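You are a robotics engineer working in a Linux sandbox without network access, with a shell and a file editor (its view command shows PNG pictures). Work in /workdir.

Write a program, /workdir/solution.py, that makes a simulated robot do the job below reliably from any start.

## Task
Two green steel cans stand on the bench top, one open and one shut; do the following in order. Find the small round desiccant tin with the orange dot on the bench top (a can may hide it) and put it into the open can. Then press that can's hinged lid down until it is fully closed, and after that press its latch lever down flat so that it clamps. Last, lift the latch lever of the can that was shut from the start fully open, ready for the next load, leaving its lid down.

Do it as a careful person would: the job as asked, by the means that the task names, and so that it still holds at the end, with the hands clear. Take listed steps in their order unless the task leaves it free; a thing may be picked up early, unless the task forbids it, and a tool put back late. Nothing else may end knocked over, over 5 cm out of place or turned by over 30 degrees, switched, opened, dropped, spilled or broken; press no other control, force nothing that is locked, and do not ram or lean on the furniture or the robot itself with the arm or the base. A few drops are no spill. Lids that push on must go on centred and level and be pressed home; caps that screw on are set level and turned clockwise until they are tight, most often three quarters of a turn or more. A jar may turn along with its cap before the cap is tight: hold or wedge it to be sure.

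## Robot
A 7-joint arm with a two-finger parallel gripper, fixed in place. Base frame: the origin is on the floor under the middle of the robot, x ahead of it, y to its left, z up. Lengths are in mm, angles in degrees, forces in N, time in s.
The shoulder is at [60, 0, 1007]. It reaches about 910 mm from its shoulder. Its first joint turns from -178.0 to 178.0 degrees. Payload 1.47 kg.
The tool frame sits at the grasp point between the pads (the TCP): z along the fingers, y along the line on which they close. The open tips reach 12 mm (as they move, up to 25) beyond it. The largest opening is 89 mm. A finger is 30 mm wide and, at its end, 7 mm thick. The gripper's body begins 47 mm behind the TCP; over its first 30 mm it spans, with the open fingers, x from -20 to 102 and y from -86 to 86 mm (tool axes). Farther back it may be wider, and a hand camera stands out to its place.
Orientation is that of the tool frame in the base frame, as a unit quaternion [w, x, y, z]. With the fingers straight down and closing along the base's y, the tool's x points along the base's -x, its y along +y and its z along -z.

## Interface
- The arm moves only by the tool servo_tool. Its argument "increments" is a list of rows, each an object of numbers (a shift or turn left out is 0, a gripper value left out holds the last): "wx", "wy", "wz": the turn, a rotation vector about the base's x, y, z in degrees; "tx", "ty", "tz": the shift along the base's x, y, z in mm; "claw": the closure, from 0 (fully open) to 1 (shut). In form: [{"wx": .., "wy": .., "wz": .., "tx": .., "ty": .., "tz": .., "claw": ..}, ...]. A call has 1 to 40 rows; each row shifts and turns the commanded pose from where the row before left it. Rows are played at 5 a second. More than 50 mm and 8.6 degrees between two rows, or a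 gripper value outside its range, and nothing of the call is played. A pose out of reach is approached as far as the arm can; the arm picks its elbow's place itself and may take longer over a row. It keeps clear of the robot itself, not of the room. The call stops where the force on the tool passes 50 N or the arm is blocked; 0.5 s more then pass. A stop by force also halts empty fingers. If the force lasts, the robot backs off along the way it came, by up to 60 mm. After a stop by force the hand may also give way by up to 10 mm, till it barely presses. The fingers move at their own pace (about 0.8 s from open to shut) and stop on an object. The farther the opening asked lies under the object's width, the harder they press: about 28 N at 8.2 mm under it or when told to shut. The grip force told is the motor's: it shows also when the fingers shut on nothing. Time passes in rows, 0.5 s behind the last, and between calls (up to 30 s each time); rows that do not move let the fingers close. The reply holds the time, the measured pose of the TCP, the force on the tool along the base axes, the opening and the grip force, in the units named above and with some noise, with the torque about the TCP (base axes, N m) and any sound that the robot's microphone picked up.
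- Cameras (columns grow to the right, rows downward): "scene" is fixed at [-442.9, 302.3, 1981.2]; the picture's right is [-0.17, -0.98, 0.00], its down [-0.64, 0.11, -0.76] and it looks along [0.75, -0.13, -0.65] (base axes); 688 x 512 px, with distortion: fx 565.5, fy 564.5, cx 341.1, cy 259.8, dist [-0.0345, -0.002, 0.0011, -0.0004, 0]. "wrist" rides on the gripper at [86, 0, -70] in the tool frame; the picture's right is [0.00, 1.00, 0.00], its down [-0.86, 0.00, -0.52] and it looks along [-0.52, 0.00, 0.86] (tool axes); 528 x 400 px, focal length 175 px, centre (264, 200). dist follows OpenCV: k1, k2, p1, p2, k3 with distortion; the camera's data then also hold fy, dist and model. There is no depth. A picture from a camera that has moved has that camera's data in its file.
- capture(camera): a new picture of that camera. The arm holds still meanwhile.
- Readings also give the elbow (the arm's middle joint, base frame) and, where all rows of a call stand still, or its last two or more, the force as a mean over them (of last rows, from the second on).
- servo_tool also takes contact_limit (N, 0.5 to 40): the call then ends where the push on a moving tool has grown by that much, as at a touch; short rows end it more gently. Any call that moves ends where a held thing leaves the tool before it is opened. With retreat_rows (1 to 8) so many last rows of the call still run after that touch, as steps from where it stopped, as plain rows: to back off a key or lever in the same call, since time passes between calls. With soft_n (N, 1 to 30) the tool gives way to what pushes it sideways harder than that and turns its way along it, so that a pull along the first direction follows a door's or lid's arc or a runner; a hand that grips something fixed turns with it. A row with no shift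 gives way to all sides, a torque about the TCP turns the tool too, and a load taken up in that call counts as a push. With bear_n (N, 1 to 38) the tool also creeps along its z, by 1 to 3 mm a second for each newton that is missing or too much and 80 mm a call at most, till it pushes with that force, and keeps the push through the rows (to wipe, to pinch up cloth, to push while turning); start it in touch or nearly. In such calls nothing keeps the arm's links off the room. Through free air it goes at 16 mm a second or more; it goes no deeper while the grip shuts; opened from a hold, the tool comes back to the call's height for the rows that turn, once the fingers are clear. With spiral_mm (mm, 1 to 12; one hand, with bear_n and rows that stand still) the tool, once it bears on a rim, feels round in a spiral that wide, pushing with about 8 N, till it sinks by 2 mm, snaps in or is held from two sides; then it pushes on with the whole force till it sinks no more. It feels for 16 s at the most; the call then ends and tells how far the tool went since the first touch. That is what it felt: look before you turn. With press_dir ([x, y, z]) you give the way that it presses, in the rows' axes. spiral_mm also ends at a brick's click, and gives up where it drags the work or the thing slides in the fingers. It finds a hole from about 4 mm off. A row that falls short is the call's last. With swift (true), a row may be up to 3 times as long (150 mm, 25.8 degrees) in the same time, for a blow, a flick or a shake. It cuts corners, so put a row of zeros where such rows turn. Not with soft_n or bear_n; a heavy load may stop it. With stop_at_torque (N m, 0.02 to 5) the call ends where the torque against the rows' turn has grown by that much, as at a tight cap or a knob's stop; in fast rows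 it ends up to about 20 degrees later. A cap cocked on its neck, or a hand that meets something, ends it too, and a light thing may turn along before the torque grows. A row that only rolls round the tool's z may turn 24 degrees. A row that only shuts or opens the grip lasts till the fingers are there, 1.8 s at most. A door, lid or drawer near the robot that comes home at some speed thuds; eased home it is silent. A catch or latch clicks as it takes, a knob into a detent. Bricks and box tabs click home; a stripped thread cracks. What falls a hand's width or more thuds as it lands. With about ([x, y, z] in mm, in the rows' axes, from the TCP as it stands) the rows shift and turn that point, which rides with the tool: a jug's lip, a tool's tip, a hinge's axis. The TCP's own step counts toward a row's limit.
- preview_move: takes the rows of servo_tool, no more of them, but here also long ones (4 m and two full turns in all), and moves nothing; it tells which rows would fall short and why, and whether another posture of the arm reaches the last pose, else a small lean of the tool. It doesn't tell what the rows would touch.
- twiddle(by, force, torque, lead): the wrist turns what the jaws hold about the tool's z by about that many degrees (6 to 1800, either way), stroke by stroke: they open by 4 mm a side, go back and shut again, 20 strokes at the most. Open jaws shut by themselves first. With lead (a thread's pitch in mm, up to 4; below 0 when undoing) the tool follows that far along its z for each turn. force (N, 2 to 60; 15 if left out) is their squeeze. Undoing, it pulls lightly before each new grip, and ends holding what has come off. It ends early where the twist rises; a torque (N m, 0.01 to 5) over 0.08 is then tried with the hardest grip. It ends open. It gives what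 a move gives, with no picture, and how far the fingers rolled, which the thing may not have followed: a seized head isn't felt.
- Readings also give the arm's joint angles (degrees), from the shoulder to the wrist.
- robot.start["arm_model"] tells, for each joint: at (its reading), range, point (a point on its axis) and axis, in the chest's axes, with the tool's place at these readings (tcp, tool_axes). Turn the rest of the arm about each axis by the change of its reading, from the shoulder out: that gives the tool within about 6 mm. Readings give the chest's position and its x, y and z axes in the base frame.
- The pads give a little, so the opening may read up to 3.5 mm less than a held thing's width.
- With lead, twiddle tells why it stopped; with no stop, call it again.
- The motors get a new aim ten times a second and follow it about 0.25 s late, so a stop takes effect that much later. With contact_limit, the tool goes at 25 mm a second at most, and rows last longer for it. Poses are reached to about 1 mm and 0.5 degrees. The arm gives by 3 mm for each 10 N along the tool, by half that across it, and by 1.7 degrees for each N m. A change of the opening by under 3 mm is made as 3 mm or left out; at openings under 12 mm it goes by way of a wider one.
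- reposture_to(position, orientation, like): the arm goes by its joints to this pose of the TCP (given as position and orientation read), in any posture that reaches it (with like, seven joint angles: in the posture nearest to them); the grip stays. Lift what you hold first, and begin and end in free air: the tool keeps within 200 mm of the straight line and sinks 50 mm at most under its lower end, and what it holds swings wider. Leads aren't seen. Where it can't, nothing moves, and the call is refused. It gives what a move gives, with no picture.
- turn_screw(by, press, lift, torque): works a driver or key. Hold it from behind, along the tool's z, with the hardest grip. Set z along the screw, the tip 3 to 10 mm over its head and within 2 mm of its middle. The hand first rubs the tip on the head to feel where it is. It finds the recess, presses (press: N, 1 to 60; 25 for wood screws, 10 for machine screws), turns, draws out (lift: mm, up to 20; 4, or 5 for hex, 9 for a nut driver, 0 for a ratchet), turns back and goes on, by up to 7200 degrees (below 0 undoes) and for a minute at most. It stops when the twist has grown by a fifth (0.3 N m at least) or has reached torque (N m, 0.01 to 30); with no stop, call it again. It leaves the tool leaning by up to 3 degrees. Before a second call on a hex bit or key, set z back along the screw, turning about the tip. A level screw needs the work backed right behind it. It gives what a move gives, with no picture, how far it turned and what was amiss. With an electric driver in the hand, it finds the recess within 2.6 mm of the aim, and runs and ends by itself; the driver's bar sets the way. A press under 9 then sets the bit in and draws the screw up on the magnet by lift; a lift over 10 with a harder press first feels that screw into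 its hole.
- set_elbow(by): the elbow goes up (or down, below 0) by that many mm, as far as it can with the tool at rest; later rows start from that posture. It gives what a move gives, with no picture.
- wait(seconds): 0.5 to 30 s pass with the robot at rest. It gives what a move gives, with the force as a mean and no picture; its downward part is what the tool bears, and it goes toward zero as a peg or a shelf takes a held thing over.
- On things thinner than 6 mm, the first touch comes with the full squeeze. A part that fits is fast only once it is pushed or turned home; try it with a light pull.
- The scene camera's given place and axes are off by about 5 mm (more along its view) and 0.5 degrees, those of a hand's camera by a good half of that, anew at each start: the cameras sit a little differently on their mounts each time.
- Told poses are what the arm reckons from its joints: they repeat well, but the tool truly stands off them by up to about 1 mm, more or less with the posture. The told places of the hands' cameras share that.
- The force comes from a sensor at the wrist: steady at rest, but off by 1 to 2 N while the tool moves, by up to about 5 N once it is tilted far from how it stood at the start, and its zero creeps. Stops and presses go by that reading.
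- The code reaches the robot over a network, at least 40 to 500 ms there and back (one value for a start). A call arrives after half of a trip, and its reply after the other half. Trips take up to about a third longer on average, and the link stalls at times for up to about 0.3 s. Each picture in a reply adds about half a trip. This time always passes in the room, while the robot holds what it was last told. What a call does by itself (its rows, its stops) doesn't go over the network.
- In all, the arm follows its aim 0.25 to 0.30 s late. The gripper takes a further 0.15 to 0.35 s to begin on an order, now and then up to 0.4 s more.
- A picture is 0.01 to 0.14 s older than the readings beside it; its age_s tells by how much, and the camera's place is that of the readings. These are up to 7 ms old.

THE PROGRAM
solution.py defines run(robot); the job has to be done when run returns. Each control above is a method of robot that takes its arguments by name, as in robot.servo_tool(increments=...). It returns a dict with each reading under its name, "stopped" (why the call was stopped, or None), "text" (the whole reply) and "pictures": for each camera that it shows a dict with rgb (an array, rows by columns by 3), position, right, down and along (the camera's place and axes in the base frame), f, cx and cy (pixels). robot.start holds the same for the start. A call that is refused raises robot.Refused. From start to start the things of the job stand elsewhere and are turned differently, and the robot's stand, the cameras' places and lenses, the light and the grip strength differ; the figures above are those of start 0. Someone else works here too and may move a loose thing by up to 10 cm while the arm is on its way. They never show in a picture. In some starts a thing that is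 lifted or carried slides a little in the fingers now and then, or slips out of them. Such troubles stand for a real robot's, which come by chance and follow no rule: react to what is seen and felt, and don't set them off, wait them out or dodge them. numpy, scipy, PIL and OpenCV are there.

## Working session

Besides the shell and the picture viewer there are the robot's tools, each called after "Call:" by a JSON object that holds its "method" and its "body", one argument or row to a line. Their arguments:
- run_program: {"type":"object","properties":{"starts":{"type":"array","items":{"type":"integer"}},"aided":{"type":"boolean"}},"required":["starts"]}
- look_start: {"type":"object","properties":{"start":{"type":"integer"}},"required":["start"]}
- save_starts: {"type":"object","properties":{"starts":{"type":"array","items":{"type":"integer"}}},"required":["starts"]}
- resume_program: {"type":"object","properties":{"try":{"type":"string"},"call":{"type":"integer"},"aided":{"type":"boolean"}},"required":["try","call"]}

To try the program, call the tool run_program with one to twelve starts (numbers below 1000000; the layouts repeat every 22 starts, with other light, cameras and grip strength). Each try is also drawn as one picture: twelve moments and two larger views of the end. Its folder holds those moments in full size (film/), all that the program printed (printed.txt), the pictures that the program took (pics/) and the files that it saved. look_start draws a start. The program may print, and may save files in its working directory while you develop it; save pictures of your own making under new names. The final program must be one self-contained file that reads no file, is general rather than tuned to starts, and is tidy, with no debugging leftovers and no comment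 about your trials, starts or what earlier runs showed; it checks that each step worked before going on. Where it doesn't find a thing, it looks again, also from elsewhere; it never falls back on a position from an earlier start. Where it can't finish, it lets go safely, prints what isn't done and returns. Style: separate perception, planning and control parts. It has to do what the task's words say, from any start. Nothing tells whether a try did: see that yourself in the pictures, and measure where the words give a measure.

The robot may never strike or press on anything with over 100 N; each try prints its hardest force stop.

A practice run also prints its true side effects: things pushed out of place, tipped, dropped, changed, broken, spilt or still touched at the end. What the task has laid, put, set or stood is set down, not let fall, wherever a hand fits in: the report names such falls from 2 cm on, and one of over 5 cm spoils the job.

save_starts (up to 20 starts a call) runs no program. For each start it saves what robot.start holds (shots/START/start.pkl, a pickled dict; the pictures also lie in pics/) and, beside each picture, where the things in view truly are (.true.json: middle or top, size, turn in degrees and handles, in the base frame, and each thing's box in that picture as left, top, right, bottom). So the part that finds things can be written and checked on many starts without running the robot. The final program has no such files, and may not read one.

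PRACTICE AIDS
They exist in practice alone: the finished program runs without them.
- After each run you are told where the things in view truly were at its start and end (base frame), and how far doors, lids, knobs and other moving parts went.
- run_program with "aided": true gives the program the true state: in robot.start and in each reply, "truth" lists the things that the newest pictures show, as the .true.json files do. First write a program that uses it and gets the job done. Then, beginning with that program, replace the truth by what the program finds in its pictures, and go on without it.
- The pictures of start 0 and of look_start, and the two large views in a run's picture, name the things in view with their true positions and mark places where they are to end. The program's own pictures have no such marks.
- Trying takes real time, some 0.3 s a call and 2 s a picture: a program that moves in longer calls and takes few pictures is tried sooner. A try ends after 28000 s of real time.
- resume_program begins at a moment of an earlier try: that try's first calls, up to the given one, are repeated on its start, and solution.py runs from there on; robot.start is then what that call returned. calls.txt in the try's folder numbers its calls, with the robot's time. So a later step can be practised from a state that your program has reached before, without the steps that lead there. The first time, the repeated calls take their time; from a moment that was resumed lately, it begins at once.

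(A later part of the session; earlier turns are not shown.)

```bash
cd /workdir && cat src/30_plan.py src/35_strokes.py
```

```text
# ======================================================================================
# Planning
# ======================================================================================

class Obstacles:
    """Boxes to keep clear of. The finger pads may touch those given as `touched`."""

    def __init__(self, boxes, touched=()):
        every = list(boxes) + list(touched)
        self.axes = np.hstack([box.axes for box in every]).astype(np.float32)
        self.offsets = np.concatenate([box.centre @ box.axes for box in every]).astype(np.float32)
        self.halves = np.concatenate([box.half for box in every]).astype(np.float32)
        self.solid = len(boxes)

    def distances(self, points):
        """Signed distance of each point to each box."""
        beyond = np.abs(points.astype(np.float32) @ self.axes - self.offsets) - self.halves
        x, y, z = beyond[..., 0::3], beyond[..., 1::3], beyond[..., 2::3]
        outside = np.sqrt(np.maximum(x, 0) ** 2 + np.maximum(y, 0) ** 2 + np.maximum(z, 0) ** 2)
        return outside + np.minimum(np.maximum(np.maximum(x, y), z), 0)


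@dataclass(frozen=True)
class Waypoint:
    pose: Frame
    obstacles: Obstacles
    opening: float


@dataclass(frozen=True)
class Plan:
    """A way to do a stroke: which variant, the posture to begin in and the room it leaves."""
    stroke: object
    variant: SimpleNamespace
    posture: np.ndarray
    room: float
    score: float

    @property
    def poses(self):
        """The tool's poses in each phase of the stroke."""
        return {name: [waypoint.pose for waypoint in phase] for name, phase in self.stroke.phases(self.variant)}


class Planner:
    """Finds postures for strokes of the tool, and joint-space routes between postures."""
    ARM_PADDING = 12.0
    ROUTE_ROOM = 30.0
    JOINT_RESERVE, LEAST_BEND = 6.0, 28.0
    JOINT_WEIGHTS = np.array([1.0, 1.0, 0.8, 0.8, 0.5, 0.5, 0.25])

    def __init__(self, model):
        self.model = model
        self.random = np.random.default_rng(0)
        self.stand = Obstacles([BASE.box(low, high) for low, high in model.STAND])
        self.low, self.high = model.low.copy(), model.high
        self.low[3] = self.LEAST_BEND
        index = np.arange(len(model.link))
        self.padded = model.radii + self.ARM_PADDING * (index < model.arm_spheres)
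        gap = model.link[None] - model.link[:, None]
        outreach = np.linalg.norm(model.tool.local(model.spheres(np.zeros(7), model.OPEN)[0])[:, :2], axis=1)
        apart = (gap >= 3) | ((gap == 2) & (model.link[None] == 6) & (outreach[None] > 50))
        self.pairs = np.nonzero(apart & ~model.is_pad[None])

    def room(self, postures, obstacles, opening):
        """Least clearance, for each posture, from the obstacles and from the robot itself."""
        model = self.model
        centres = model.spheres(postures, opening).astype(np.float32)
        gaps = obstacles.distances(centres) - self.padded[:, None]
        gaps[:, model.is_pad, obstacles.solid:] = np.inf
        stand = (self.stand.distances(centres).min(2) - model.radii)[:, model.link > 1].min(1)
        a, b = self.pairs
        own = (np.linalg.norm(centres[:, a] - centres[:, b], axis=2) - model.radii[a] - model.radii[b]).min(1)
        return np.minimum(gaps.min((1, 2)), np.minimum(2 * (stand - 30), 3 * (own - 15)))

    def slack(self, postures):
        """Least distance of any joint from its limit; the elbow also keeps off full stretch."""
        return np.minimum(postures - self.low, self.high - postures).min(-1)

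    def distance(self, a, b):
        return np.linalg.norm((a - b) * self.JOINT_WEIGHTS, axis=-1)

    def follow(self, postures, strokes, floor=-np.inf):
        """Predict the arm along one stroke per posture.

        Returns the least room and joint slack on the way, and the last postures. A stroke is
        given up, with no room at all, where the arm cannot follow or its room is under `floor`.
        """
        postures = np.array(postures, float)
        room, slack = np.full(len(postures), np.inf), np.full(len(postures), np.inf)
        for k, waypoint in enumerate(strokes[0]):
            live = np.flatnonzero(room > floor)
            if not len(live):
                break
            positions = np.array([strokes[i][k].pose.origin for i in live])
            axes = np.array([strokes[i][k].pose.axes for i in live])
            moved, reached = self.model.solve(postures[live], positions, axes, 4)
            reached &= np.abs(moved - postures[live]).max(1) < 35
            here = self.room(moved, waypoint.obstacles, waypoint.opening)
            room[live] = np.where(reached, np.minimum(room[live], here), -np.inf)
            slack[live] = np.minimum(slack[live], self.slack(moved))
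            postures[live] = moved
        return room, slack, postures

    def plans(self, current, *strokes, rounds=6):
        """Rank ways to do one of the strokes, for an arm that is now in the posture `current`.

        Each round draws variants at random and then varies the best ones found so far.
        """
        found = [[] for _ in strokes]
        for _ in range(rounds):
            for stroke, best in zip(strokes, found):
                variants = [stroke.draw(self.random) for _ in range(stroke.DRAWS)]
                best += self._assess(current, stroke, variants)
                for spread in (0.08, 0.04, 0.02):
                    best.sort(key=lambda plan: -plan.score)
                    parents = [plan for plan in best[:10] for _ in range(8)]
                    variants = [stroke.vary(plan.variant, spread, self.random) for plan in parents]
                    guesses = self.random.normal([plan.posture for plan in parents], 4)
                    best += self._assess(current, stroke, variants, guesses)
                if any(plan.room > 0.75 * stroke.AMPLE_ROOM for plan in best):
                    break
            else:
                continue
            break
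        fit = [plan for best in found for plan in best if plan.room > plan.stroke.LEAST_ROOM]
        return sorted(fit, key=lambda plan: -plan.score)

    def adjust(self, current, stroke, variant):
        """The best plan near a variant that begins about where the arm is now, or None."""
        variants = [variant] + [stroke.vary(variant, spread, self.random) for spread in (0.005, 0.01, 0.02) * 30]
        plans = self._assess(current, stroke, variants, np.tile(current, (len(variants), 1)))
        here = self.model.tool_frame(current).origin
        near = [plan for plan in plans if plan.room > stroke.LEAST_ROOM and np.abs(plan.posture - current).max() < 20
                and np.linalg.norm(stroke.first_pose(plan.variant).origin - here) < 25]
        return max(near, key=lambda plan: plan.score, default=None)

    def _assess(self, current, stroke, variants, guesses=None):
        """Plans for the variants that the arm can follow, even where they leave too little room."""
        model, seeds = self.model, 3 if guesses is None else 1
        if not variants:
            return []
        which = np.repeat(np.arange(len(variants)), seeds)
        first = [stroke.first_pose(variant) for variant in variants]
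        positions, axes = np.array([f.origin for f in first])[which], np.array([f.axes for f in first])[which]
        if guesses is None:
            guesses = self.random.normal([0, 0, 0, 80, 0, 80, 0], [50, 30, 60, 20, 70, 35, 90], (len(which), 7))
            guesses[:, 0] += np.degrees(np.arctan2(positions[:, 1], positions[:, 0])) - guesses[:, 2]
            guesses[::seeds] = current
        postures, reached = model.solve(np.clip(guesses, model.low, model.high), positions, axes, 8 * seeds)
        keep = np.flatnonzero(reached & (self.slack(postures) > self.JOINT_RESERVE))
        if not len(keep):
            return []
        ways = {i: stroke.waypoints(variants[i]) for i in set(which[keep])}
        room, slack, _ = self.follow(postures[keep], [ways[i] for i in which[keep]], -25)
        found = []
        for i, free, spare in zip(keep, room, slack):
            if free > -25 and spare > self.JOINT_RESERVE:
                variant = variants[which[i]]
                score = (60 * min(free / stroke.AMPLE_ROOM, 1) + min(spare, 20) - stroke.penalty(variant)
                         - 0.08 * self.distance(postures[i], current))
                found.append(Plan(stroke, variant, postures[i], float(free), float(score)))
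        return found

    def route(self, start, goal, obstacles, opening, allowed=None):
        """Postures that lead from start to goal on straight joint moves, or None.

        The route keeps ROUTE_ROOM, less near an end that has less. `allowed` may rule out postures.
        """
        ends = np.array([start, goal])
        end_room = self.room(ends, obstacles, opening) - 2

        def free(postures):
            away = self.distance(postures[:, None], ends)
            needed = np.minimum((end_room + 0.5 * away).min(1), self.ROUTE_ROOM)
            fine = self.room(postures, obstacles, opening) >= needed
            return fine if allowed is None else fine & (allowed(postures) | (away.min(1) < 1))

        def reach(a, b):
            """How far one can go from a towards b, as a fraction."""
            shares = np.linspace(0, 1, int(self.distance(a, b) / 2) + 2)
            blocked = np.flatnonzero(~free(a + shares[1:, None] * (b - a)))
            return shares[blocked[0]] if len(blocked) else 1.0

        if reach(start, goal) == 1:
            return [goal]
        routes = []
        for _ in range(3):
            nodes = self._connect(start, goal, reach)
            if nodes is None:
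                break
            routes.append(self._shorten(nodes, reach))
        if not routes:
            return None
        return min(routes, key=lambda r: self.distance(np.array(r[1:]), np.array(r[:-1])).sum() + 10 * len(r))[1:]

    def _connect(self, start, goal, reach):
        """Grow a tree from each end until the two meet."""
        trees = [([start], [-1]), ([goal], [-1])]

        def grow(tree, target, limit):
            nodes, parents = tree
            near = int(np.argmin(self.distance(np.array(nodes), target)))
            span = self.distance(nodes[near], target)
            aim = nodes[near] + (target - nodes[near]) * min(1, limit / max(span, 1e-6))
            share = reach(nodes[near], aim)
            if share == 1 or share * min(span, limit) > 4:
                nodes.append(nodes[near] + (aim - nodes[near]) * (1 if share == 1 else 0.8 * share))
                parents.append(near)
                return share
            return 0

        def branch(tree):
            nodes, parents = tree
            chain, i = [], len(nodes) - 1
            while i >= 0:
                chain.append(nodes[i])
                i = parents[i]
            return chain

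        low, high = self.low + self.JOINT_RESERVE, self.high - self.JOINT_RESERVE
        for i in range(900):
            middle = start + self.random.random() * (goal - start)
            spread = self.random.uniform(5, 20 + i / 12) / np.sqrt(self.JOINT_WEIGHTS)
            mine, other = trees[i % 2], trees[1 - i % 2]
            if grow(mine, np.clip(self.random.normal(middle, spread), low, high), 35):
                if grow(other, mine[0][-1], np.inf) == 1:
                    return branch(trees[0])[::-1] + branch(trees[1])[1:]
        return None

    def _shorten(self, nodes, reach):
        """Drop needless corners and draw the others in."""
        nodes = list(nodes)
        for _ in range(4):
            i = 1
            while i < len(nodes) - 1:
                if reach(nodes[i - 1], nodes[i + 1]) == 1:
                    del nodes[i]
                    continue
                drawn = 0.7 * nodes[i] + 0.15 * (nodes[i - 1] + nodes[i + 1])
                if reach(nodes[i - 1], drawn) == 1 and reach(drawn, nodes[i + 1]) == 1:
                    nodes[i] = drawn
                i += 1
        return nodes

    def legs(self, start, goal):
        """Split a joint move into legs on which the tool stays near a straight line."""
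        track, _ = self.model.tool_poses(np.linspace(start, goal, 9))
        bulge = np.linalg.norm(track - np.linspace(track[0], track[-1], 9), axis=1).max()
        sag = min(track[0, 2], track[-1, 2]) - track[:, 2].min()
        if bulge < 90 and sag < 25 and np.abs(goal - start)[:6].max() < 100:
            return [goal]
        middle = (start + goal) / 2
        return self.legs(start, middle) + self.legs(middle, goal)


def tips_at(point, axes, opening):
    """Tool pose that brings the middle of the finger tips to a point."""
    return Frame(point - axes[:, 2] * ArmModel.tip_reach(opening), axes)


def leaning(heading, lean, roll=0.0):
    """Fingers down and leaned, so that the hand stands off towards `heading`; then rolled."""
    return turn(UP, heading) @ turn([0, 1, 0], lean) @ np.diag([-1.0, 1.0, -1.0]) @ turn(UP, roll)


def tip_extent(axes, direction, half_span=ArmModel.PAD_THICKNESS):
    """How far the corners of the finger tips stand out from their middle in a direction."""
    x, y, _ = np.abs(direction @ axes)
    return x * ArmModel.PAD_HALF_WIDTH + y * half_span


class Stroke:
    """A move of the tool, in named phases, that can be made in many variants.

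    RANGES gives each parameter of a variant either as a (low, high) span or as a list of choices.
    """
    RANGES = {}
    DRAWS, LEAST_ROOM, AMPLE_ROOM, OPENING = 200, 3.0, 15.0, None

    def draw(self, random):
        return SimpleNamespace(**{name: random.uniform(*span) if isinstance(span, tuple) else random.choice(span)
                                  for name, span in self.RANGES.items()})

    def vary(self, variant, spread, random):
        values = dict(vars(variant))
        for name, span in self.RANGES.items():
            if isinstance(span, tuple):
                values[name] = float(np.clip(random.normal(values[name], spread * np.ptp(span)), *span))
        return SimpleNamespace(**values)

    def penalty(self, variant):
        return 0.0

    def phases(self, variant):
        """Yield the name and the waypoints of each phase, in order."""
        raise NotImplementedError

    def first_pose(self, variant):
        return next(self.phases(variant))[1][0].pose

    def waypoints(self, variant):
        return [waypoint for _, phase in self.phases(variant) for waypoint in phase]


class Look(Stroke):
    """Hold the hand's camera so that it sees as many as it can of some points round a target."""
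    DRAWS, LEAST_ROOM, AMPLE_ROOM, OPENING = 120, 15.0, 40.0, ArmModel.OPEN

    def __init__(self, model, boxes, screens, points, target, distance, elevation=(45, 88), azimuth=(-180, 180)):
        """The arm keeps clear of `boxes`; `screens` block the view. The ranges place the camera about the target."""
        self.RANGES = dict(distance=distance, elevation=elevation, azimuth=azimuth, roll=(-180, 180), dip=(5, 35))
        self.mount, self.obstacles, self.screens = model.camera, Obstacles(boxes), screens
        self.points, self.target = points, target

    def camera(self, variant):
        aimed = leaning(variant.azimuth, 90 - variant.elevation, variant.roll)
        return Frame(self.target - aimed[:, 2] * variant.distance, aimed @ turn([-1, 0, 0], variant.dip))

    def penalty(self, variant):
        """Points count as seen in the part of the picture above the fingers."""
        camera = self.camera(variant)
        x, y, z = camera.local(self.points).T
        framed = (np.abs(x) < 1.35 * z) & (y > -1.05 * z) & (y < 0.12 * z)
        return 120 * (1 - (framed & in_sight(camera.origin, self.points, self.screens)).mean())

    def phases(self, variant):
        camera = self.camera(variant)
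        axes = camera.axes @ self.mount.axes.T
        yield "hover", [Waypoint(Frame(camera.origin - axes @ self.mount.origin, axes), self.obstacles, self.OPENING)]


class PickTin(Stroke):
    """Come down on the tin and take it by its sides."""
    RANGES = dict(heading=(-180, 180), lean=(-38, 38))
    AMPLE_ROOM, OPENING, HOVER, TIP_HEIGHT = 18.0, 72.0, 70.0, 2.0

    def __init__(self, scene):
        self.tin = scene.tin
        top, *fixtures = scene.bench.boxes()
        self.obstacles = Obstacles(fixtures + scene.load_can.boxes() + scene.spare_can.boxes(), [top])

    def penalty(self, variant):
        return 0.7 * abs(variant.lean)

    def phases(self, variant):
        axes = leaning(variant.heading, variant.lean)
        downhill = -axes[:, 0] * np.sign(axes[2, 0]) * min(abs(variant.lean) / 3, 8)
        tips = np.r_[self.tin[:2] - downhill[:2], BENCH_TOP + self.TIP_HEIGHT + tip_extent(axes, UP)]
        grasp = tips_at(tips, axes, 2 * TIN_RADIUS)

        def above(height, opening):
            return Waypoint(grasp.shifted(-axes[:, 2] * height), self.obstacles, opening)

        yield "hover", [above(self.HOVER, self.OPENING)]
        yield "descend", [above(height, self.OPENING) for height in (45, 20, 0)]
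        yield "lift", [above(height, 2 * TIN_RADIUS) for height in (25, 50)]


class PlaceTin(Stroke):
    """Lower the tin to the can's floor. The hand only fits in when it is turned aslant."""
    RANGES = dict(along=(-80, 100), end=[0, 180], side=[1, -1], slant=(27, 34), pitch=(-25, 25))
    LEAST_ROOM, AMPLE_ROOM, HOVER, RELEASE = 2.0, 9.5, 235.0, 58.0

    def __init__(self, scene, tin_axis):
        """`tin_axis` is the held tin's axis in the tool frame."""
        self.can, self.tin_axis = scene.load_can, tin_axis
        self.obstacles = Obstacles(scene.boxes())
        cover = ArmModel.HAND + ArmModel.finger_spheres(self.RELEASE)
        self.centres, self.radii = np.array([centre for centre, _ in cover]), np.array([r for _, r in cover])

    def axes(self, variant):
        heading = self.can.yaw + variant.end + variant.side * variant.slant
        return turn(self.can.frame.axes[:, 1], variant.pitch) @ leaning(heading, 0)

    def penalty(self, variant):
        tilt = np.degrees(np.arccos(min(abs(self.axes(variant)[2] @ self.tin_axis), 1)))
        return 0.5 * tilt + 0.1 * abs(variant.pitch)

    def phases(self, variant):
        axes = self.axes(variant)
        across = self.centres @ (self.can.frame.axes[:, 1] @ axes)
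        middle = ((across + self.radii).max() + (across - self.radii).min()) / 2
        floor = self.can.frame.point([variant.along, -middle, 0])

        def at(height):
            tips = floor + axes[:, 2] * height / axes[2, 2]
            return Waypoint(tips_at(tips, axes, 2 * TIN_RADIUS), self.obstacles, self.RELEASE)

        yield "hover", [at(self.HOVER)]
        yield "descend", [at(height) for height in (195, 160, 125, 90, 60, 35)]
        yield "seat", [at(14)]


class LowerLid(Stroke):
    """Take the lid's side edge loosely between the fingers, and ease it down to just over the rim."""
    RANGES = dict(side=[1, -1], camera=[1, -1], radius=(200, 276), first=(-35, 50), last=(-35, 50), tilt=(3, 30))
    DRAWS, AMPLE_ROOM = 300, 13.0
    OPENING, NARROW, DEPTH = 62.0, 36.0, 15.0

    def __init__(self, scene):
        self.can = can = scene.load_can
        self.angles = list(np.linspace(can.lid, 12.0, 10))
        fixed = scene.bench.boxes() + scene.spare_can.boxes()
        moved = [replace(can, lid=angle) for angle in self.angles + [5.0]]
        self.obstacles = [Obstacles(fixed + c.lever_boxes(), c.lid_boxes() + c.body_boxes()) for c in moved]

    def penalty(self, variant):
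        return (276 - variant.radius) / 6 + (abs(variant.first) + abs(variant.last) + variant.tilt) / 20

    def cradle(self, variant, angle, opening, back=0.0):
        """Tool pose with the lid's skirt lying on the lower pad, or `back` mm short of that."""
        slant = np.radians(np.interp(angle, [self.angles[-1], self.angles[0]], [variant.last, variant.first]))
        tilt = np.radians(variant.tilt)
        inward = np.array([-np.sin(slant), -variant.side * np.cos(slant), 0])
        fingers = inward * np.cos(tilt) - UP * np.sin(tilt)
        closing = inward * np.sin(tilt) + UP * np.cos(tilt)
        axes = np.column_stack([variant.camera * np.cross(closing, fingers), variant.camera * closing, fingers])
        skirt = np.array([variant.radius, variant.side * Can.LID_HALF_WIDTH, Can.LID_SKIRT])
        tips = skirt + fingers * self.DEPTH / np.cos(tilt) + closing * self.NARROW / 2 - inward * back
        lid = replace(self.can, lid=angle).lid_frame
        return tips_at(lid.point(tips), lid.axes @ axes, opening)

    def phases(self, variant):
        start = self.angles[0] - np.degrees(5.0 / variant.radius)
        for name, backs in (("hover", [60]), ("insert", [30, 0])):
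            yield name, [Waypoint(self.cradle(variant, start, self.OPENING, back), self.obstacles[0], self.OPENING)
                         for back in backs]
        arc = [self.cradle(variant, angle, self.NARROW) for angle in self.angles[1:]]
        tips = arc[-1].point([0, 0, ArmModel.tip_reach(self.NARROW)])
        lowest = tips[2] - tip_extent(arc[-1].axes, UP, self.NARROW / 2 + ArmModel.PAD_THICKNESS)
        spare = lowest - (BENCH_TOP + Can.HEIGHT + 1.5)
        arc.append(self.cradle(variant, self.angles[-1] - np.degrees(spare / variant.radius), self.NARROW))
        yield "lower", [Waypoint(pose, near, self.NARROW) for pose, near in zip(arc, self.obstacles[1:])]
        outward = self.can.frame.axes[:, 1] * variant.side
        yield "withdraw", [Waypoint(arc[-1].shifted(outward * 34), self.obstacles[-1], self.NARROW)]
        yield "leave", [Waypoint(arc[-1].shifted(outward * 55 + UP * 15), self.obstacles[-1], self.NARROW)]


class PressLid(Stroke):
    """Press on the lid near its free end with the shut fingers."""
    RANGES = dict(heading=(-180, 180), lean=(-35, 35))
    DRAWS, AMPLE_ROOM, OPENING = 80, 20.0, 0.0

    def __init__(self, scene):
        self.can = can = scene.load_can
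        top, handle = can.lid_boxes()
        others = scene.bench.boxes() + scene.spare_can.boxes() + can.lever_boxes() + [handle]
        self.obstacles = Obstacles(others, can.body_boxes() + [top])

    def penalty(self, variant):
        return 0.5 * abs(variant.lean)

    def phases(self, variant):
        axes = leaning(variant.heading, variant.lean)
        spot = self.can.lid_frame.point([258, 0, Can.LID_TOP + tip_extent(axes, UP)])
        for name, height in (("hover", 55), ("near", 30), ("touch", 0)):
            yield name, [Waypoint(tips_at(spot + UP * height, axes, 0), self.obstacles, 0)]


class PressLever(Stroke):
    """Push the lever round with the shut finger tips until it lies flat."""
    RANGES = dict(swing=(-100, 100), lean=(5, 70), roll=(-180, 180), rock=(0, 40), radius=(36, 54), across=(0, 0))
    DRAWS, LEAST_ROOM, AMPLE_ROOM, OPENING = 300, 2.0, 12.0, 0.0

    def __init__(self, scene):
        self.can = can = scene.load_can
        self.angles = np.linspace(Can.LEVER_OPEN, 0, 8)
        fixed = scene.bench.boxes() + scene.spare_can.boxes() + can.body_boxes() + can.lid_boxes()
        self.obstacles = {angle: Obstacles(fixed, replace(can, lever=angle).lever_boxes()) for angle in self.angles}

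    def penalty(self, variant):
        return abs(variant.swing) / 8 + abs(variant.lean - 30) / 5 + variant.rock / 5 + (54 - variant.radius) / 3

    def finger(self, axes):
        """The middle of what pushes, from the middle of the tips, and half its span along the tool's y."""
        return np.zeros(3), ArmModel.PAD_THICKNESS

    def pushing(self, variant, angle, clear=0.0):
        """Tool pose that holds the lever at an angle, or stands `clear` mm off its face."""
        upright = leaning(self.can.yaw + variant.swing, variant.lean, variant.roll)
        axes = turn(self.can.frame.axes[:, 1], -variant.rock * angle / Can.LEVER_OPEN) @ upright
        offset, half_span = self.finger(upright)
        lever = replace(self.can, lever=angle).lever_frame
        stand_off = Can.LEVER_FACE + tip_extent(axes, lever.axes[:, 0], half_span) + clear
        spot = lever.point([stand_off, variant.across * np.sign(variant.swing), -variant.radius])
        return tips_at(spot - axes @ offset, axes, self.OPENING)

    def phases(self, variant):
        def at(angle, clear=0.0):
            return Waypoint(self.pushing(variant, angle, clear), self.obstacles[angle], self.OPENING)

        yield "hover", [at(self.angles[0], 35)]
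        yield "push", [at(angle) for angle in self.angles[:-1]]
        yield "home", [at(0.0)]
        off = at(0.0, 5)
        yield "leave", [off, replace(off, pose=off.pose.shifted(UP * 15 - off.pose.axes[:, 2] * 25))]


class PressLeverFromSide(PressLever):
    """For a lever that faces away: reach round the can's corner with one finger of the open hand."""
    RANGES = dict(swing=(75, 108), lean=(25, 60), roll=(55, 125), rock=(0, 40), radius=(32, 50), across=(0, 16),
                  side=[1, -1], flip=[0, 180])
    OPENING = ArmModel.OPEN

    def penalty(self, variant):
        return 25 + variant.rock / 5 + (50 - variant.radius) / 3

    def finger(self, axes):
        lower = -np.sign(axes[2, 1])
        return np.array([0, lower * (self.OPENING + ArmModel.PAD_THICKNESS) / 2, 0]), ArmModel.PAD_THICKNESS / 2

    def pushing(self, variant, angle, clear=0.0):
        turned = dict(vars(variant), swing=variant.side * variant.swing, roll=variant.roll + variant.flip)
        return super().pushing(SimpleNamespace(**turned), angle, clear)


class LiftLever(Stroke):
    """Take a lever's lip by its two edges and swing it open about its pivot."""
    RANGES = dict(lean=(36, 90), roll=[0, 180])
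    DRAWS, LEAST_ROOM, AMPLE_ROOM = 120, 2.0, 15.0
    OPENING, WALL_GAP = 80.0, 5.0

    def __init__(self, scene, index):
        self.can = can = scene.cans[index]
        self.angles = np.linspace(can.lever, Can.LEVER_OPEN + 2, 9)
        fixed = scene.bench.boxes() + scene.cans[1 - index].boxes() + can.lid_boxes()
        self.obstacles = [Obstacles(fixed, can.body_boxes() + replace(can, lever=angle).lever_boxes())
                          for angle in self.angles]

    def penalty(self, variant):
        return abs(variant.lean - 60) / 3

    def phases(self, variant):
        can, width = self.can, 2 * Can.LEVER_HALF_WIDTH
        axes = leaning(can.yaw, variant.lean - can.lever, variant.roll)
        outward = can.frame.axes[:, 0]
        tips = can.lip_frame.point([0, 0, -Can.LIP_LENGTH / 2]) + axes[:, 2] * 12
        room = can.frame.local(tips)[0] - tip_extent(axes, outward) - Can.HALF_LENGTH
        grasp = tips_at(tips + outward * max(self.WALL_GAP - room, 0), axes, width)

        def back(pose, distance, obstacles):
            return Waypoint(pose.shifted(-pose.axes[:, 2] * distance), obstacles, self.OPENING)

        yield "hover", [back(grasp, 50, self.obstacles[0])]
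        yield "approach", [back(grasp, distance, self.obstacles[0]) for distance in (25, 0)]
        held = Frame(can.lever_frame.local(grasp.origin), can.lever_frame.axes.T @ axes)
        swung = [replace(can, lever=angle).lever_frame.child(held.origin, held.axes) for angle in self.angles[1:]]
        yield "swing", [Waypoint(pose, near, width) for pose, near in zip(swung, self.obstacles[1:])]
        yield "leave", [back(swung[-1], distance, self.obstacles[-1]) for distance in (0, 35)]
```

```bash
cd /workdir && cat src/40_ctrl.py src/50_job.py
```

```text
# ======================================================================================
# Control
# ======================================================================================

class Arm:
    """Drives the robot. Keeps its latest reply, the pose it was told to take and the way it came there."""

    def __init__(self, robot, planner):
        self.robot, self.planner, self.model = robot, planner, planner.model
        self.reading = robot.start
        self.aim, self.trail, self.clicks = self.pose, [], 0

    @property
    def pose(self):
        return reading_pose(self.reading)

    @property
    def posture(self):
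        return np.array(self.reading["joint angles"], float)

    @property
    def opening(self):
        return float(self.reading["opening"])

    def holds(self, width):
        return self.reading["grasp_force"] > 4 and -5 < self.opening - width < 3

    def _call(self, control, aim, **arguments):
        """Use one of the robot's controls. False if it was stopped or fell short of `aim`."""
        try:
            self.reading = getattr(self.robot, control)(**arguments)
        except self.robot.Refused:
            return False
        self.clicks += any("heard" in line and "click" in line for line in self.reading["text"].splitlines())
        arrived = not self.reading["stopped"] and np.linalg.norm(self.pose.origin - aim.origin) < 8
        self.aim = aim if arrived else self.pose
        return arrived

    def move(self, poses, speed=100.0, **options):
        """Go through tool poses on straight lines, at `speed` mm/s. False if the move ended early."""
        rows, aims = [], [self.aim]
        for pose in poses:
            at = aims[-1]
            shift, spin = pose.origin - at.origin, turn_between(at.axes, pose.axes)
            count = int(max(np.linalg.norm(shift) / (speed / 5), np.linalg.norm(spin) / 5)) + 1
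            rows += [dict(zip(("tx", "ty", "tz", "wx", "wy", "wz"), (np.r_[shift, spin] / count).tolist()))] * count
            aims += [Frame(at.origin + shift * k / count, turn(spin, k / count) @ at.axes) for k in range(1, count + 1)]
        for first in range(0, len(rows), 40):
            way = aims[first:first + 41]
            arrived = self._call("servo_tool", way[-1], increments=rows[first:first + 40], **options)
            gaps = [np.linalg.norm(pose.origin - self.pose.origin) for pose in way]
            self.trail += way[:-1] if arrived else way[:max(int(np.argmin(gaps)), 1)]
            if not arrived:
                return False
        return True

    def back_out(self):
        """Go back the way the tool came since it was last in free air."""
        way, self.trail = self.trail[::-1], []
        self.move(way)
        self.trail = []

    def grip(self, opening):
        self._call("servo_tool", self.aim, increments=[{"claw": float(np.clip(1 - opening / self.model.OPEN, 0, 1))}])

    def rest(self, seconds=0.5):
        self._call("wait", self.aim, seconds=seconds)

    def travel(self, goal, obstacles, opening=None, allowed=None):
        """Bring the arm to a posture through free air, and the fingers to an opening. False if there is no way."""
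        self.trail = []
        regrip = opening is not None and abs(opening - self.opening) > 3
        if regrip and self.planner.room(self.posture, obstacles, opening)[0] > 10:
            self.grip(opening)
            regrip = False
        for _ in range(4):
            route = self.planner.route(self.posture, goal, obstacles, self.opening, allowed)
            if route is None:
                return False
            legs = [leg for a, b in zip([self.posture] + route, route) for leg in self.planner.legs(a, b)]
            if all(self._go_by_joints(leg) for leg in legs):
                if regrip:
                    self.grip(opening)
                return True
        return False

    def _go_by_joints(self, posture):
        """One straight joint move, halved where it is refused. False if it ended in another posture."""
        pose = self.model.tool_frame(posture)
        x, y, z, w = Rotation.from_matrix(pose.axes).as_quat().tolist()
        before = self.reading
        arrived = self._call("reposture_to", pose, position=pose.origin.tolist(), orientation=[w, x, y, z],
                             like=posture.tolist())
        if self.reading is before:
            middle = (self.posture + posture) / 2
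            return np.abs(posture - middle).max() > 5 and self._go_by_joints(middle) and self._go_by_joints(posture)
        if self.reading["stopped"]:
            raise Failure("the arm was stopped on its way: " + self.reading["stopped"])
        return arrived and np.abs(self.posture - posture).max() < 15

    def picture(self, camera):
        return self.robot.capture(camera=camera)["pictures"][camera]


# ======================================================================================
# The job
# ======================================================================================

class Job:
    """The steps of the job. Each checks its own outcome, and raises Failure where that is wrong."""
    TRIES = 5
    CAMERAS = ("wrist", "scene")

    def __init__(self, robot):
        self.model = ArmModel(robot.start)
        self.planner, self.observer = Planner(self.model), Observer(self.model)
        self.arm = Arm(robot, self.planner)
        self.views = [self.observer.view(name, robot.start["pictures"][name], self.arm.posture, self.arm.opening)
                      for name in self.CAMERAS]
        self.tin_axis, self.decoys = UP, []

    @property
    def scene(self):
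        return self.observer.scene

    @property
    def holding_tin(self):
        return self.arm.holds(2 * TIN_RADIUS)

    def carry_out(self):
        steps = [("finding the two cans", self.find_cans),
                 ("putting the tin into the open can", self.load_tin),
                 ("closing that can's lid", self.close_lid),
                 ("clamping its latch", self.clamp_latch),
                 ("lifting the other can's latch lever", self.lift_spare_lever)]
        for number, (name, step) in enumerate(steps):
            if not self.attempt(name, step, self.TRIES):
                self.attempt("letting go", self.let_go, 2)
                print("Not done:", "; ".join(name for name, _ in steps[number:]))
                return
        print("The job is done.")

    def attempt(self, name, step, tries):
        for _ in range(tries):
            try:
                step()
                return True
            except Failure as failure:
                print(f"While {name}: {failure}")
                self.arm.back_out()
        return False

    # ---------------------------------------------------------------------------- looking and going

    def take_pictures(self):
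        self.views = [self.observer.view(name, self.arm.picture(name), self.arm.posture, self.arm.opening)
                      for name in self.CAMERAS]

    def inspect(self):
        """Take new pictures and bring the places of the cans up to date. True if one had been moved."""
        self.take_pictures()
        return self.observer.follow_cans(self.views)

    def go_to(self, strokes, boxes):
        """Go to the beginning of the best way to make one of the strokes, and return its plan."""
        allowed = (lambda postures: self.scene.bench.holds(self.model.tool_poses(postures)[0], 30))
        plans = self.planner.plans(self.arm.posture, *strokes)
        for plan in plans[:1] + plans[8::16][:3]:
            for rule in (allowed, None) if self.holding_tin else (None,):
                if self.arm.travel(plan.posture, Obstacles(boxes), plan.stroke.OPENING, rule):
                    return plan
        raise Failure("no way was found for the arm")

    def look(self, points, target, distance, more=(), **ranges):
        """Bring the hand's camera to see some points, keeping clear of the boxes in `more` as well."""
        screens = self.scene.boxes()
        boxes = screens + list(more)
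        self.go_to([Look(self.model, boxes, screens, points, target, distance, **ranges)], boxes)

    def survey(self, can, more=(), extra=np.zeros((0, 3))):
        """Look down on a can from nearby."""
        self.look(np.vstack([can.rim(), extra]), can.rim().mean(0), (230, 400), more)

    def approach(self, make_strokes, check=None):
        """Go to the beginning of a stroke, look again from there, and return a plan that fits what is seen."""
        for _ in range(4):
            strokes = make_strokes()
            plan = self.go_to(strokes, self.scene.boxes())
            moved = self.inspect()
            if check:
                check()
            stroke = make_strokes()[strokes.index(plan.stroke)]
            plan = None if moved else self.planner.adjust(self.arm.posture, stroke, plan.variant)
            if plan:
                self.follow(plan.poses["hover"], "the arm could not get into place")
                self.arm.trail = []
                return plan
        raise Failure("things kept being elsewhere than expected")

    def follow(self, poses, trouble, **options):
        if not self.arm.move(poses, **options):
            raise Failure(trouble)

    # ---------------------------------------------------------------------------- the steps

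    def find_cans(self):
        """Read the cans from the first pictures, and then again with the help of a better viewpoint."""
        views = list(self.views)
        possible = [box for can in self.observer.find_cans(views) for box in can.boxes()]
        if self.observer.tracker:
            seen = [self.observer.tin] * 8 if self.observer.find_tin(views) else []
            self.survey(self.scene.load_can, possible, np.vstack([self.scene.spare_can.rim()[::3]] + seen))
        else:
            boxes = possible + [BASE.box((220, -1000, 0), (1200, 1000, BENCH_TOP + 300))]
            target = np.array([450, self.planner.random.uniform(-300, 500), BENCH_TOP + Can.HEIGHT])
            self.go_to([Look(self.model, boxes, [], target[None], target, (450, 650))], boxes)
        self.take_pictures()
        self.observer.find_cans(views + self.views)
        if not self.observer.tracker:
            raise Failure("two cans were not seen")
        self.observer.follow_cans(self.views)
        if not self.scene.load_can.lid:
            raise Failure("neither can is open")

    def load_tin(self):
        if not self.holding_tin:
            self.search_tin()
            if self.scene.load_can.covers(self.scene.tin):
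                return
            self.pick_tin()
        self.place_tin()

    def search_tin(self):
        """Find the tin, looking wherever it could still be hidden."""
        self.inspect()
        spots = self.observer.hiding_places()
        for _ in range(8):
            if self.observer.find_tin(self.views, decoys=self.decoys):
                return
            spots = self.observer.unseen(self.views, spots)
            if not len(spots):
                break
            crowds = (np.linalg.norm(spots[:, None] - spots, axis=2) < 120).sum(1)
            likely = crowds / (1 + (np.linalg.norm(spots - self.scene.load_can.frame.origin, axis=1) / 350) ** 4)
            target = spots[np.argmax(likely)]
            self.look(spots[np.linalg.norm(spots - target, axis=1) < 250], target, (250, 600))
            self.inspect()
        self.decoys = []
        raise Failure("the tin was not found")

    def pick_tin(self):
        def find_again():
            expected = self.scene.tin
            if not self.observer.find_tin(self.views[:1], expected, 160):
                self.decoys.append(expected)
                raise Failure("the tin is not where it was seen")

        plan = self.approach(lambda: [PickTin(self.scene)], find_again)
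        self.follow(plan.poses["descend"], "the fingers met something over the tin", contact_limit=6)
        self.arm.grip(0)
        if not self.holding_tin:
            self.arm.grip(PickTin.OPENING)
            raise Failure("the fingers missed the tin")
        self.tin_axis = self.arm.pose.axes[2]
        self.follow(plan.poses["lift"], "the tin could not be lifted", speed=60)

    def place_tin(self):
        def still_held():
            if not self.holding_tin:
                raise Failure("the tin slipped out of the fingers")

        plan = self.approach(lambda: [PlaceTin(self.scene, self.tin_axis)], still_held)
        down = self.arm.move(plan.poses["descend"], contact_limit=6)
        still_held()
        if not down:
            raise Failure("the hand met the can")
        seat = plan.poses["seat"][0]
        self.arm.move([seat.shifted(seat.axes[:, 2] * 22)], 15, contact_limit=4)
        self.arm.grip(PlaceTin.RELEASE)
        self.arm.back_out()
        self.inspect()
        if not (self.observer.find_tin(self.views[:1], seat.origin, 100) and self.scene.load_can.covers(self.scene.tin)):
            raise Failure("the tin is not seen in the can")

    def close_lid(self):
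        if self.scene.load_can.lid:
            self.lower_lid()
        plan = self.approach(lambda: [PressLid(self.scene)])
        touch = plan.poses["touch"][0]
        self.follow(plan.poses["near"], "the fingers met something over the lid", contact_limit=6)
        self.arm.move([touch.shifted(-UP * 14)], 15, contact_limit=14)
        height = self.arm.pose.origin[2] - touch.origin[2]
        self.arm.back_out()
        if not -6 < height < 2.5:
            raise Failure(f"the lid stands {height:.0f} mm off its shut place")

    def lower_lid(self):
        plan = self.approach(lambda: [LowerLid(self.scene)])
        self.follow(plan.poses["insert"], "the fingers met the lid's edge", contact_limit=5)
        self.arm.grip(LowerLid.NARROW)
        self.follow(plan.poses["lower"], "the lid did not come down", speed=70)
        self.follow(plan.poses["withdraw"], "the finger stuck under the lid", speed=20)
        self.arm.move(plan.poses["leave"])
        standing = self.scene.load_can.lid_boxes() + self.scene.load_can.lever_boxes()
        self.observer.assume(LOAD, lid=0.0)
        lid = self.observer.angle(self.take_pictures() or self.views, LOAD, "lid", (0.0, Can.LID_OPEN))
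        self.survey(self.scene.load_can, standing if lid else ())
        self.take_pictures()
        self.observer.assume(LOAD, lid=self.observer.angle(self.views, LOAD, "lid", (0.0, Can.LID_OPEN)))
        self.observer.follow_cans(self.views)
        if self.scene.load_can.lid:
            raise Failure("the lid still stands open")

    def clamp_latch(self):
        plan = self.approach(lambda: [PressLever(self.scene), PressLeverFromSide(self.scene)])
        clicks, home = self.arm.clicks, plan.poses["home"][0]
        outward = self.scene.load_can.frame.axes[:, 0]
        if self.arm.move(plan.poses["push"], 40, contact_limit=6):
            self.arm.move([home.shifted(-outward * 7)], 8, contact_limit=4)
        gap = (self.arm.pose.origin - home.origin) @ outward
        if not (abs(gap) < 4 or self.arm.clicks > clicks):
            raise Failure(f"the lever stands {gap:.0f} mm off the can")
        self.observer.assume(LOAD, lever=0.0)
        self.arm.move(plan.poses["leave"], 50)
        self.arm.trail = []
        angle = self.lever_angle(LOAD)
        if angle > 15:
            self.observer.assume(LOAD, lever=Can.LEVER_OPEN)
            raise Failure(f"the lever is seen {angle:.0f} degrees open")

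    def lift_spare_lever(self):
        self.survey(self.scene.spare_can)
        self.inspect()
        plan = self.approach(lambda: [LiftLever(self.scene, SPARE)])
        self.follow(plan.poses["approach"], "the fingers met something at the lever", contact_limit=5)
        self.arm.grip(0)
        if not self.arm.holds(2 * Can.LEVER_HALF_WIDTH):
            self.arm.grip(LiftLever.OPENING)
            raise Failure("the fingers missed the lever")
        self.arm.move(plan.poses["swing"], 25)
        self.arm.grip(LiftLever.OPENING)
        self.arm.move([self.arm.aim.shifted(-self.arm.aim.axes[:, 2] * 35)], 50)
        self.arm.trail = []
        self.observer.assume(SPARE, lever=Can.LEVER_OPEN)
        angle = self.lever_angle(SPARE)
        if angle < Can.LEVER_OPEN - 7:
            self.observer.assume(SPARE, lever=angle)
            raise Failure(f"the lever is seen only {angle:.0f} degrees open")

    def lever_angle(self, index):
        """Look at a can's lever from aslant, and measure how far it stands open."""
        can = self.scene.cans[index]
        swept = [replace(can, lever=angle) for angle in (0, 35, Can.LEVER_OPEN)]
        points = np.vstack([c.lip_frame.point([(4, y, -Can.LIP_LENGTH) for y in (-28, 28)]) for c in swept])
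        boxes = self.scene.boxes() + [box for c in swept for box in c.lever_boxes()]
        looks = [Look(self.model, boxes, self.scene.cans[1 - index].boxes() + can.body_boxes() + can.lid_boxes(),
                      points, points.mean(0), (160, 300), (30, 65), (can.yaw + side - 25, can.yaw + side + 25))
                 for side in (-80, 80)]
        self.go_to(looks, boxes)
        self.inspect()
        return self.observer.angle(self.views, index, "lever", np.arange(0.0, Can.LEVER_OPEN + 1, 2))

    def let_go(self):
        """Put the tin back on the bench if it is still in the hand."""
        if self.holding_tin:
            stroke = PickTin(self.scene)
            stroke.OPENING = None
            plan = self.go_to([stroke], self.scene.boxes())
            self.arm.move(plan.poses["descend"], contact_limit=4)
            self.arm.grip(PickTin.OPENING)
            self.arm.back_out()


def run(robot):
    Job(robot).carry_out()
```

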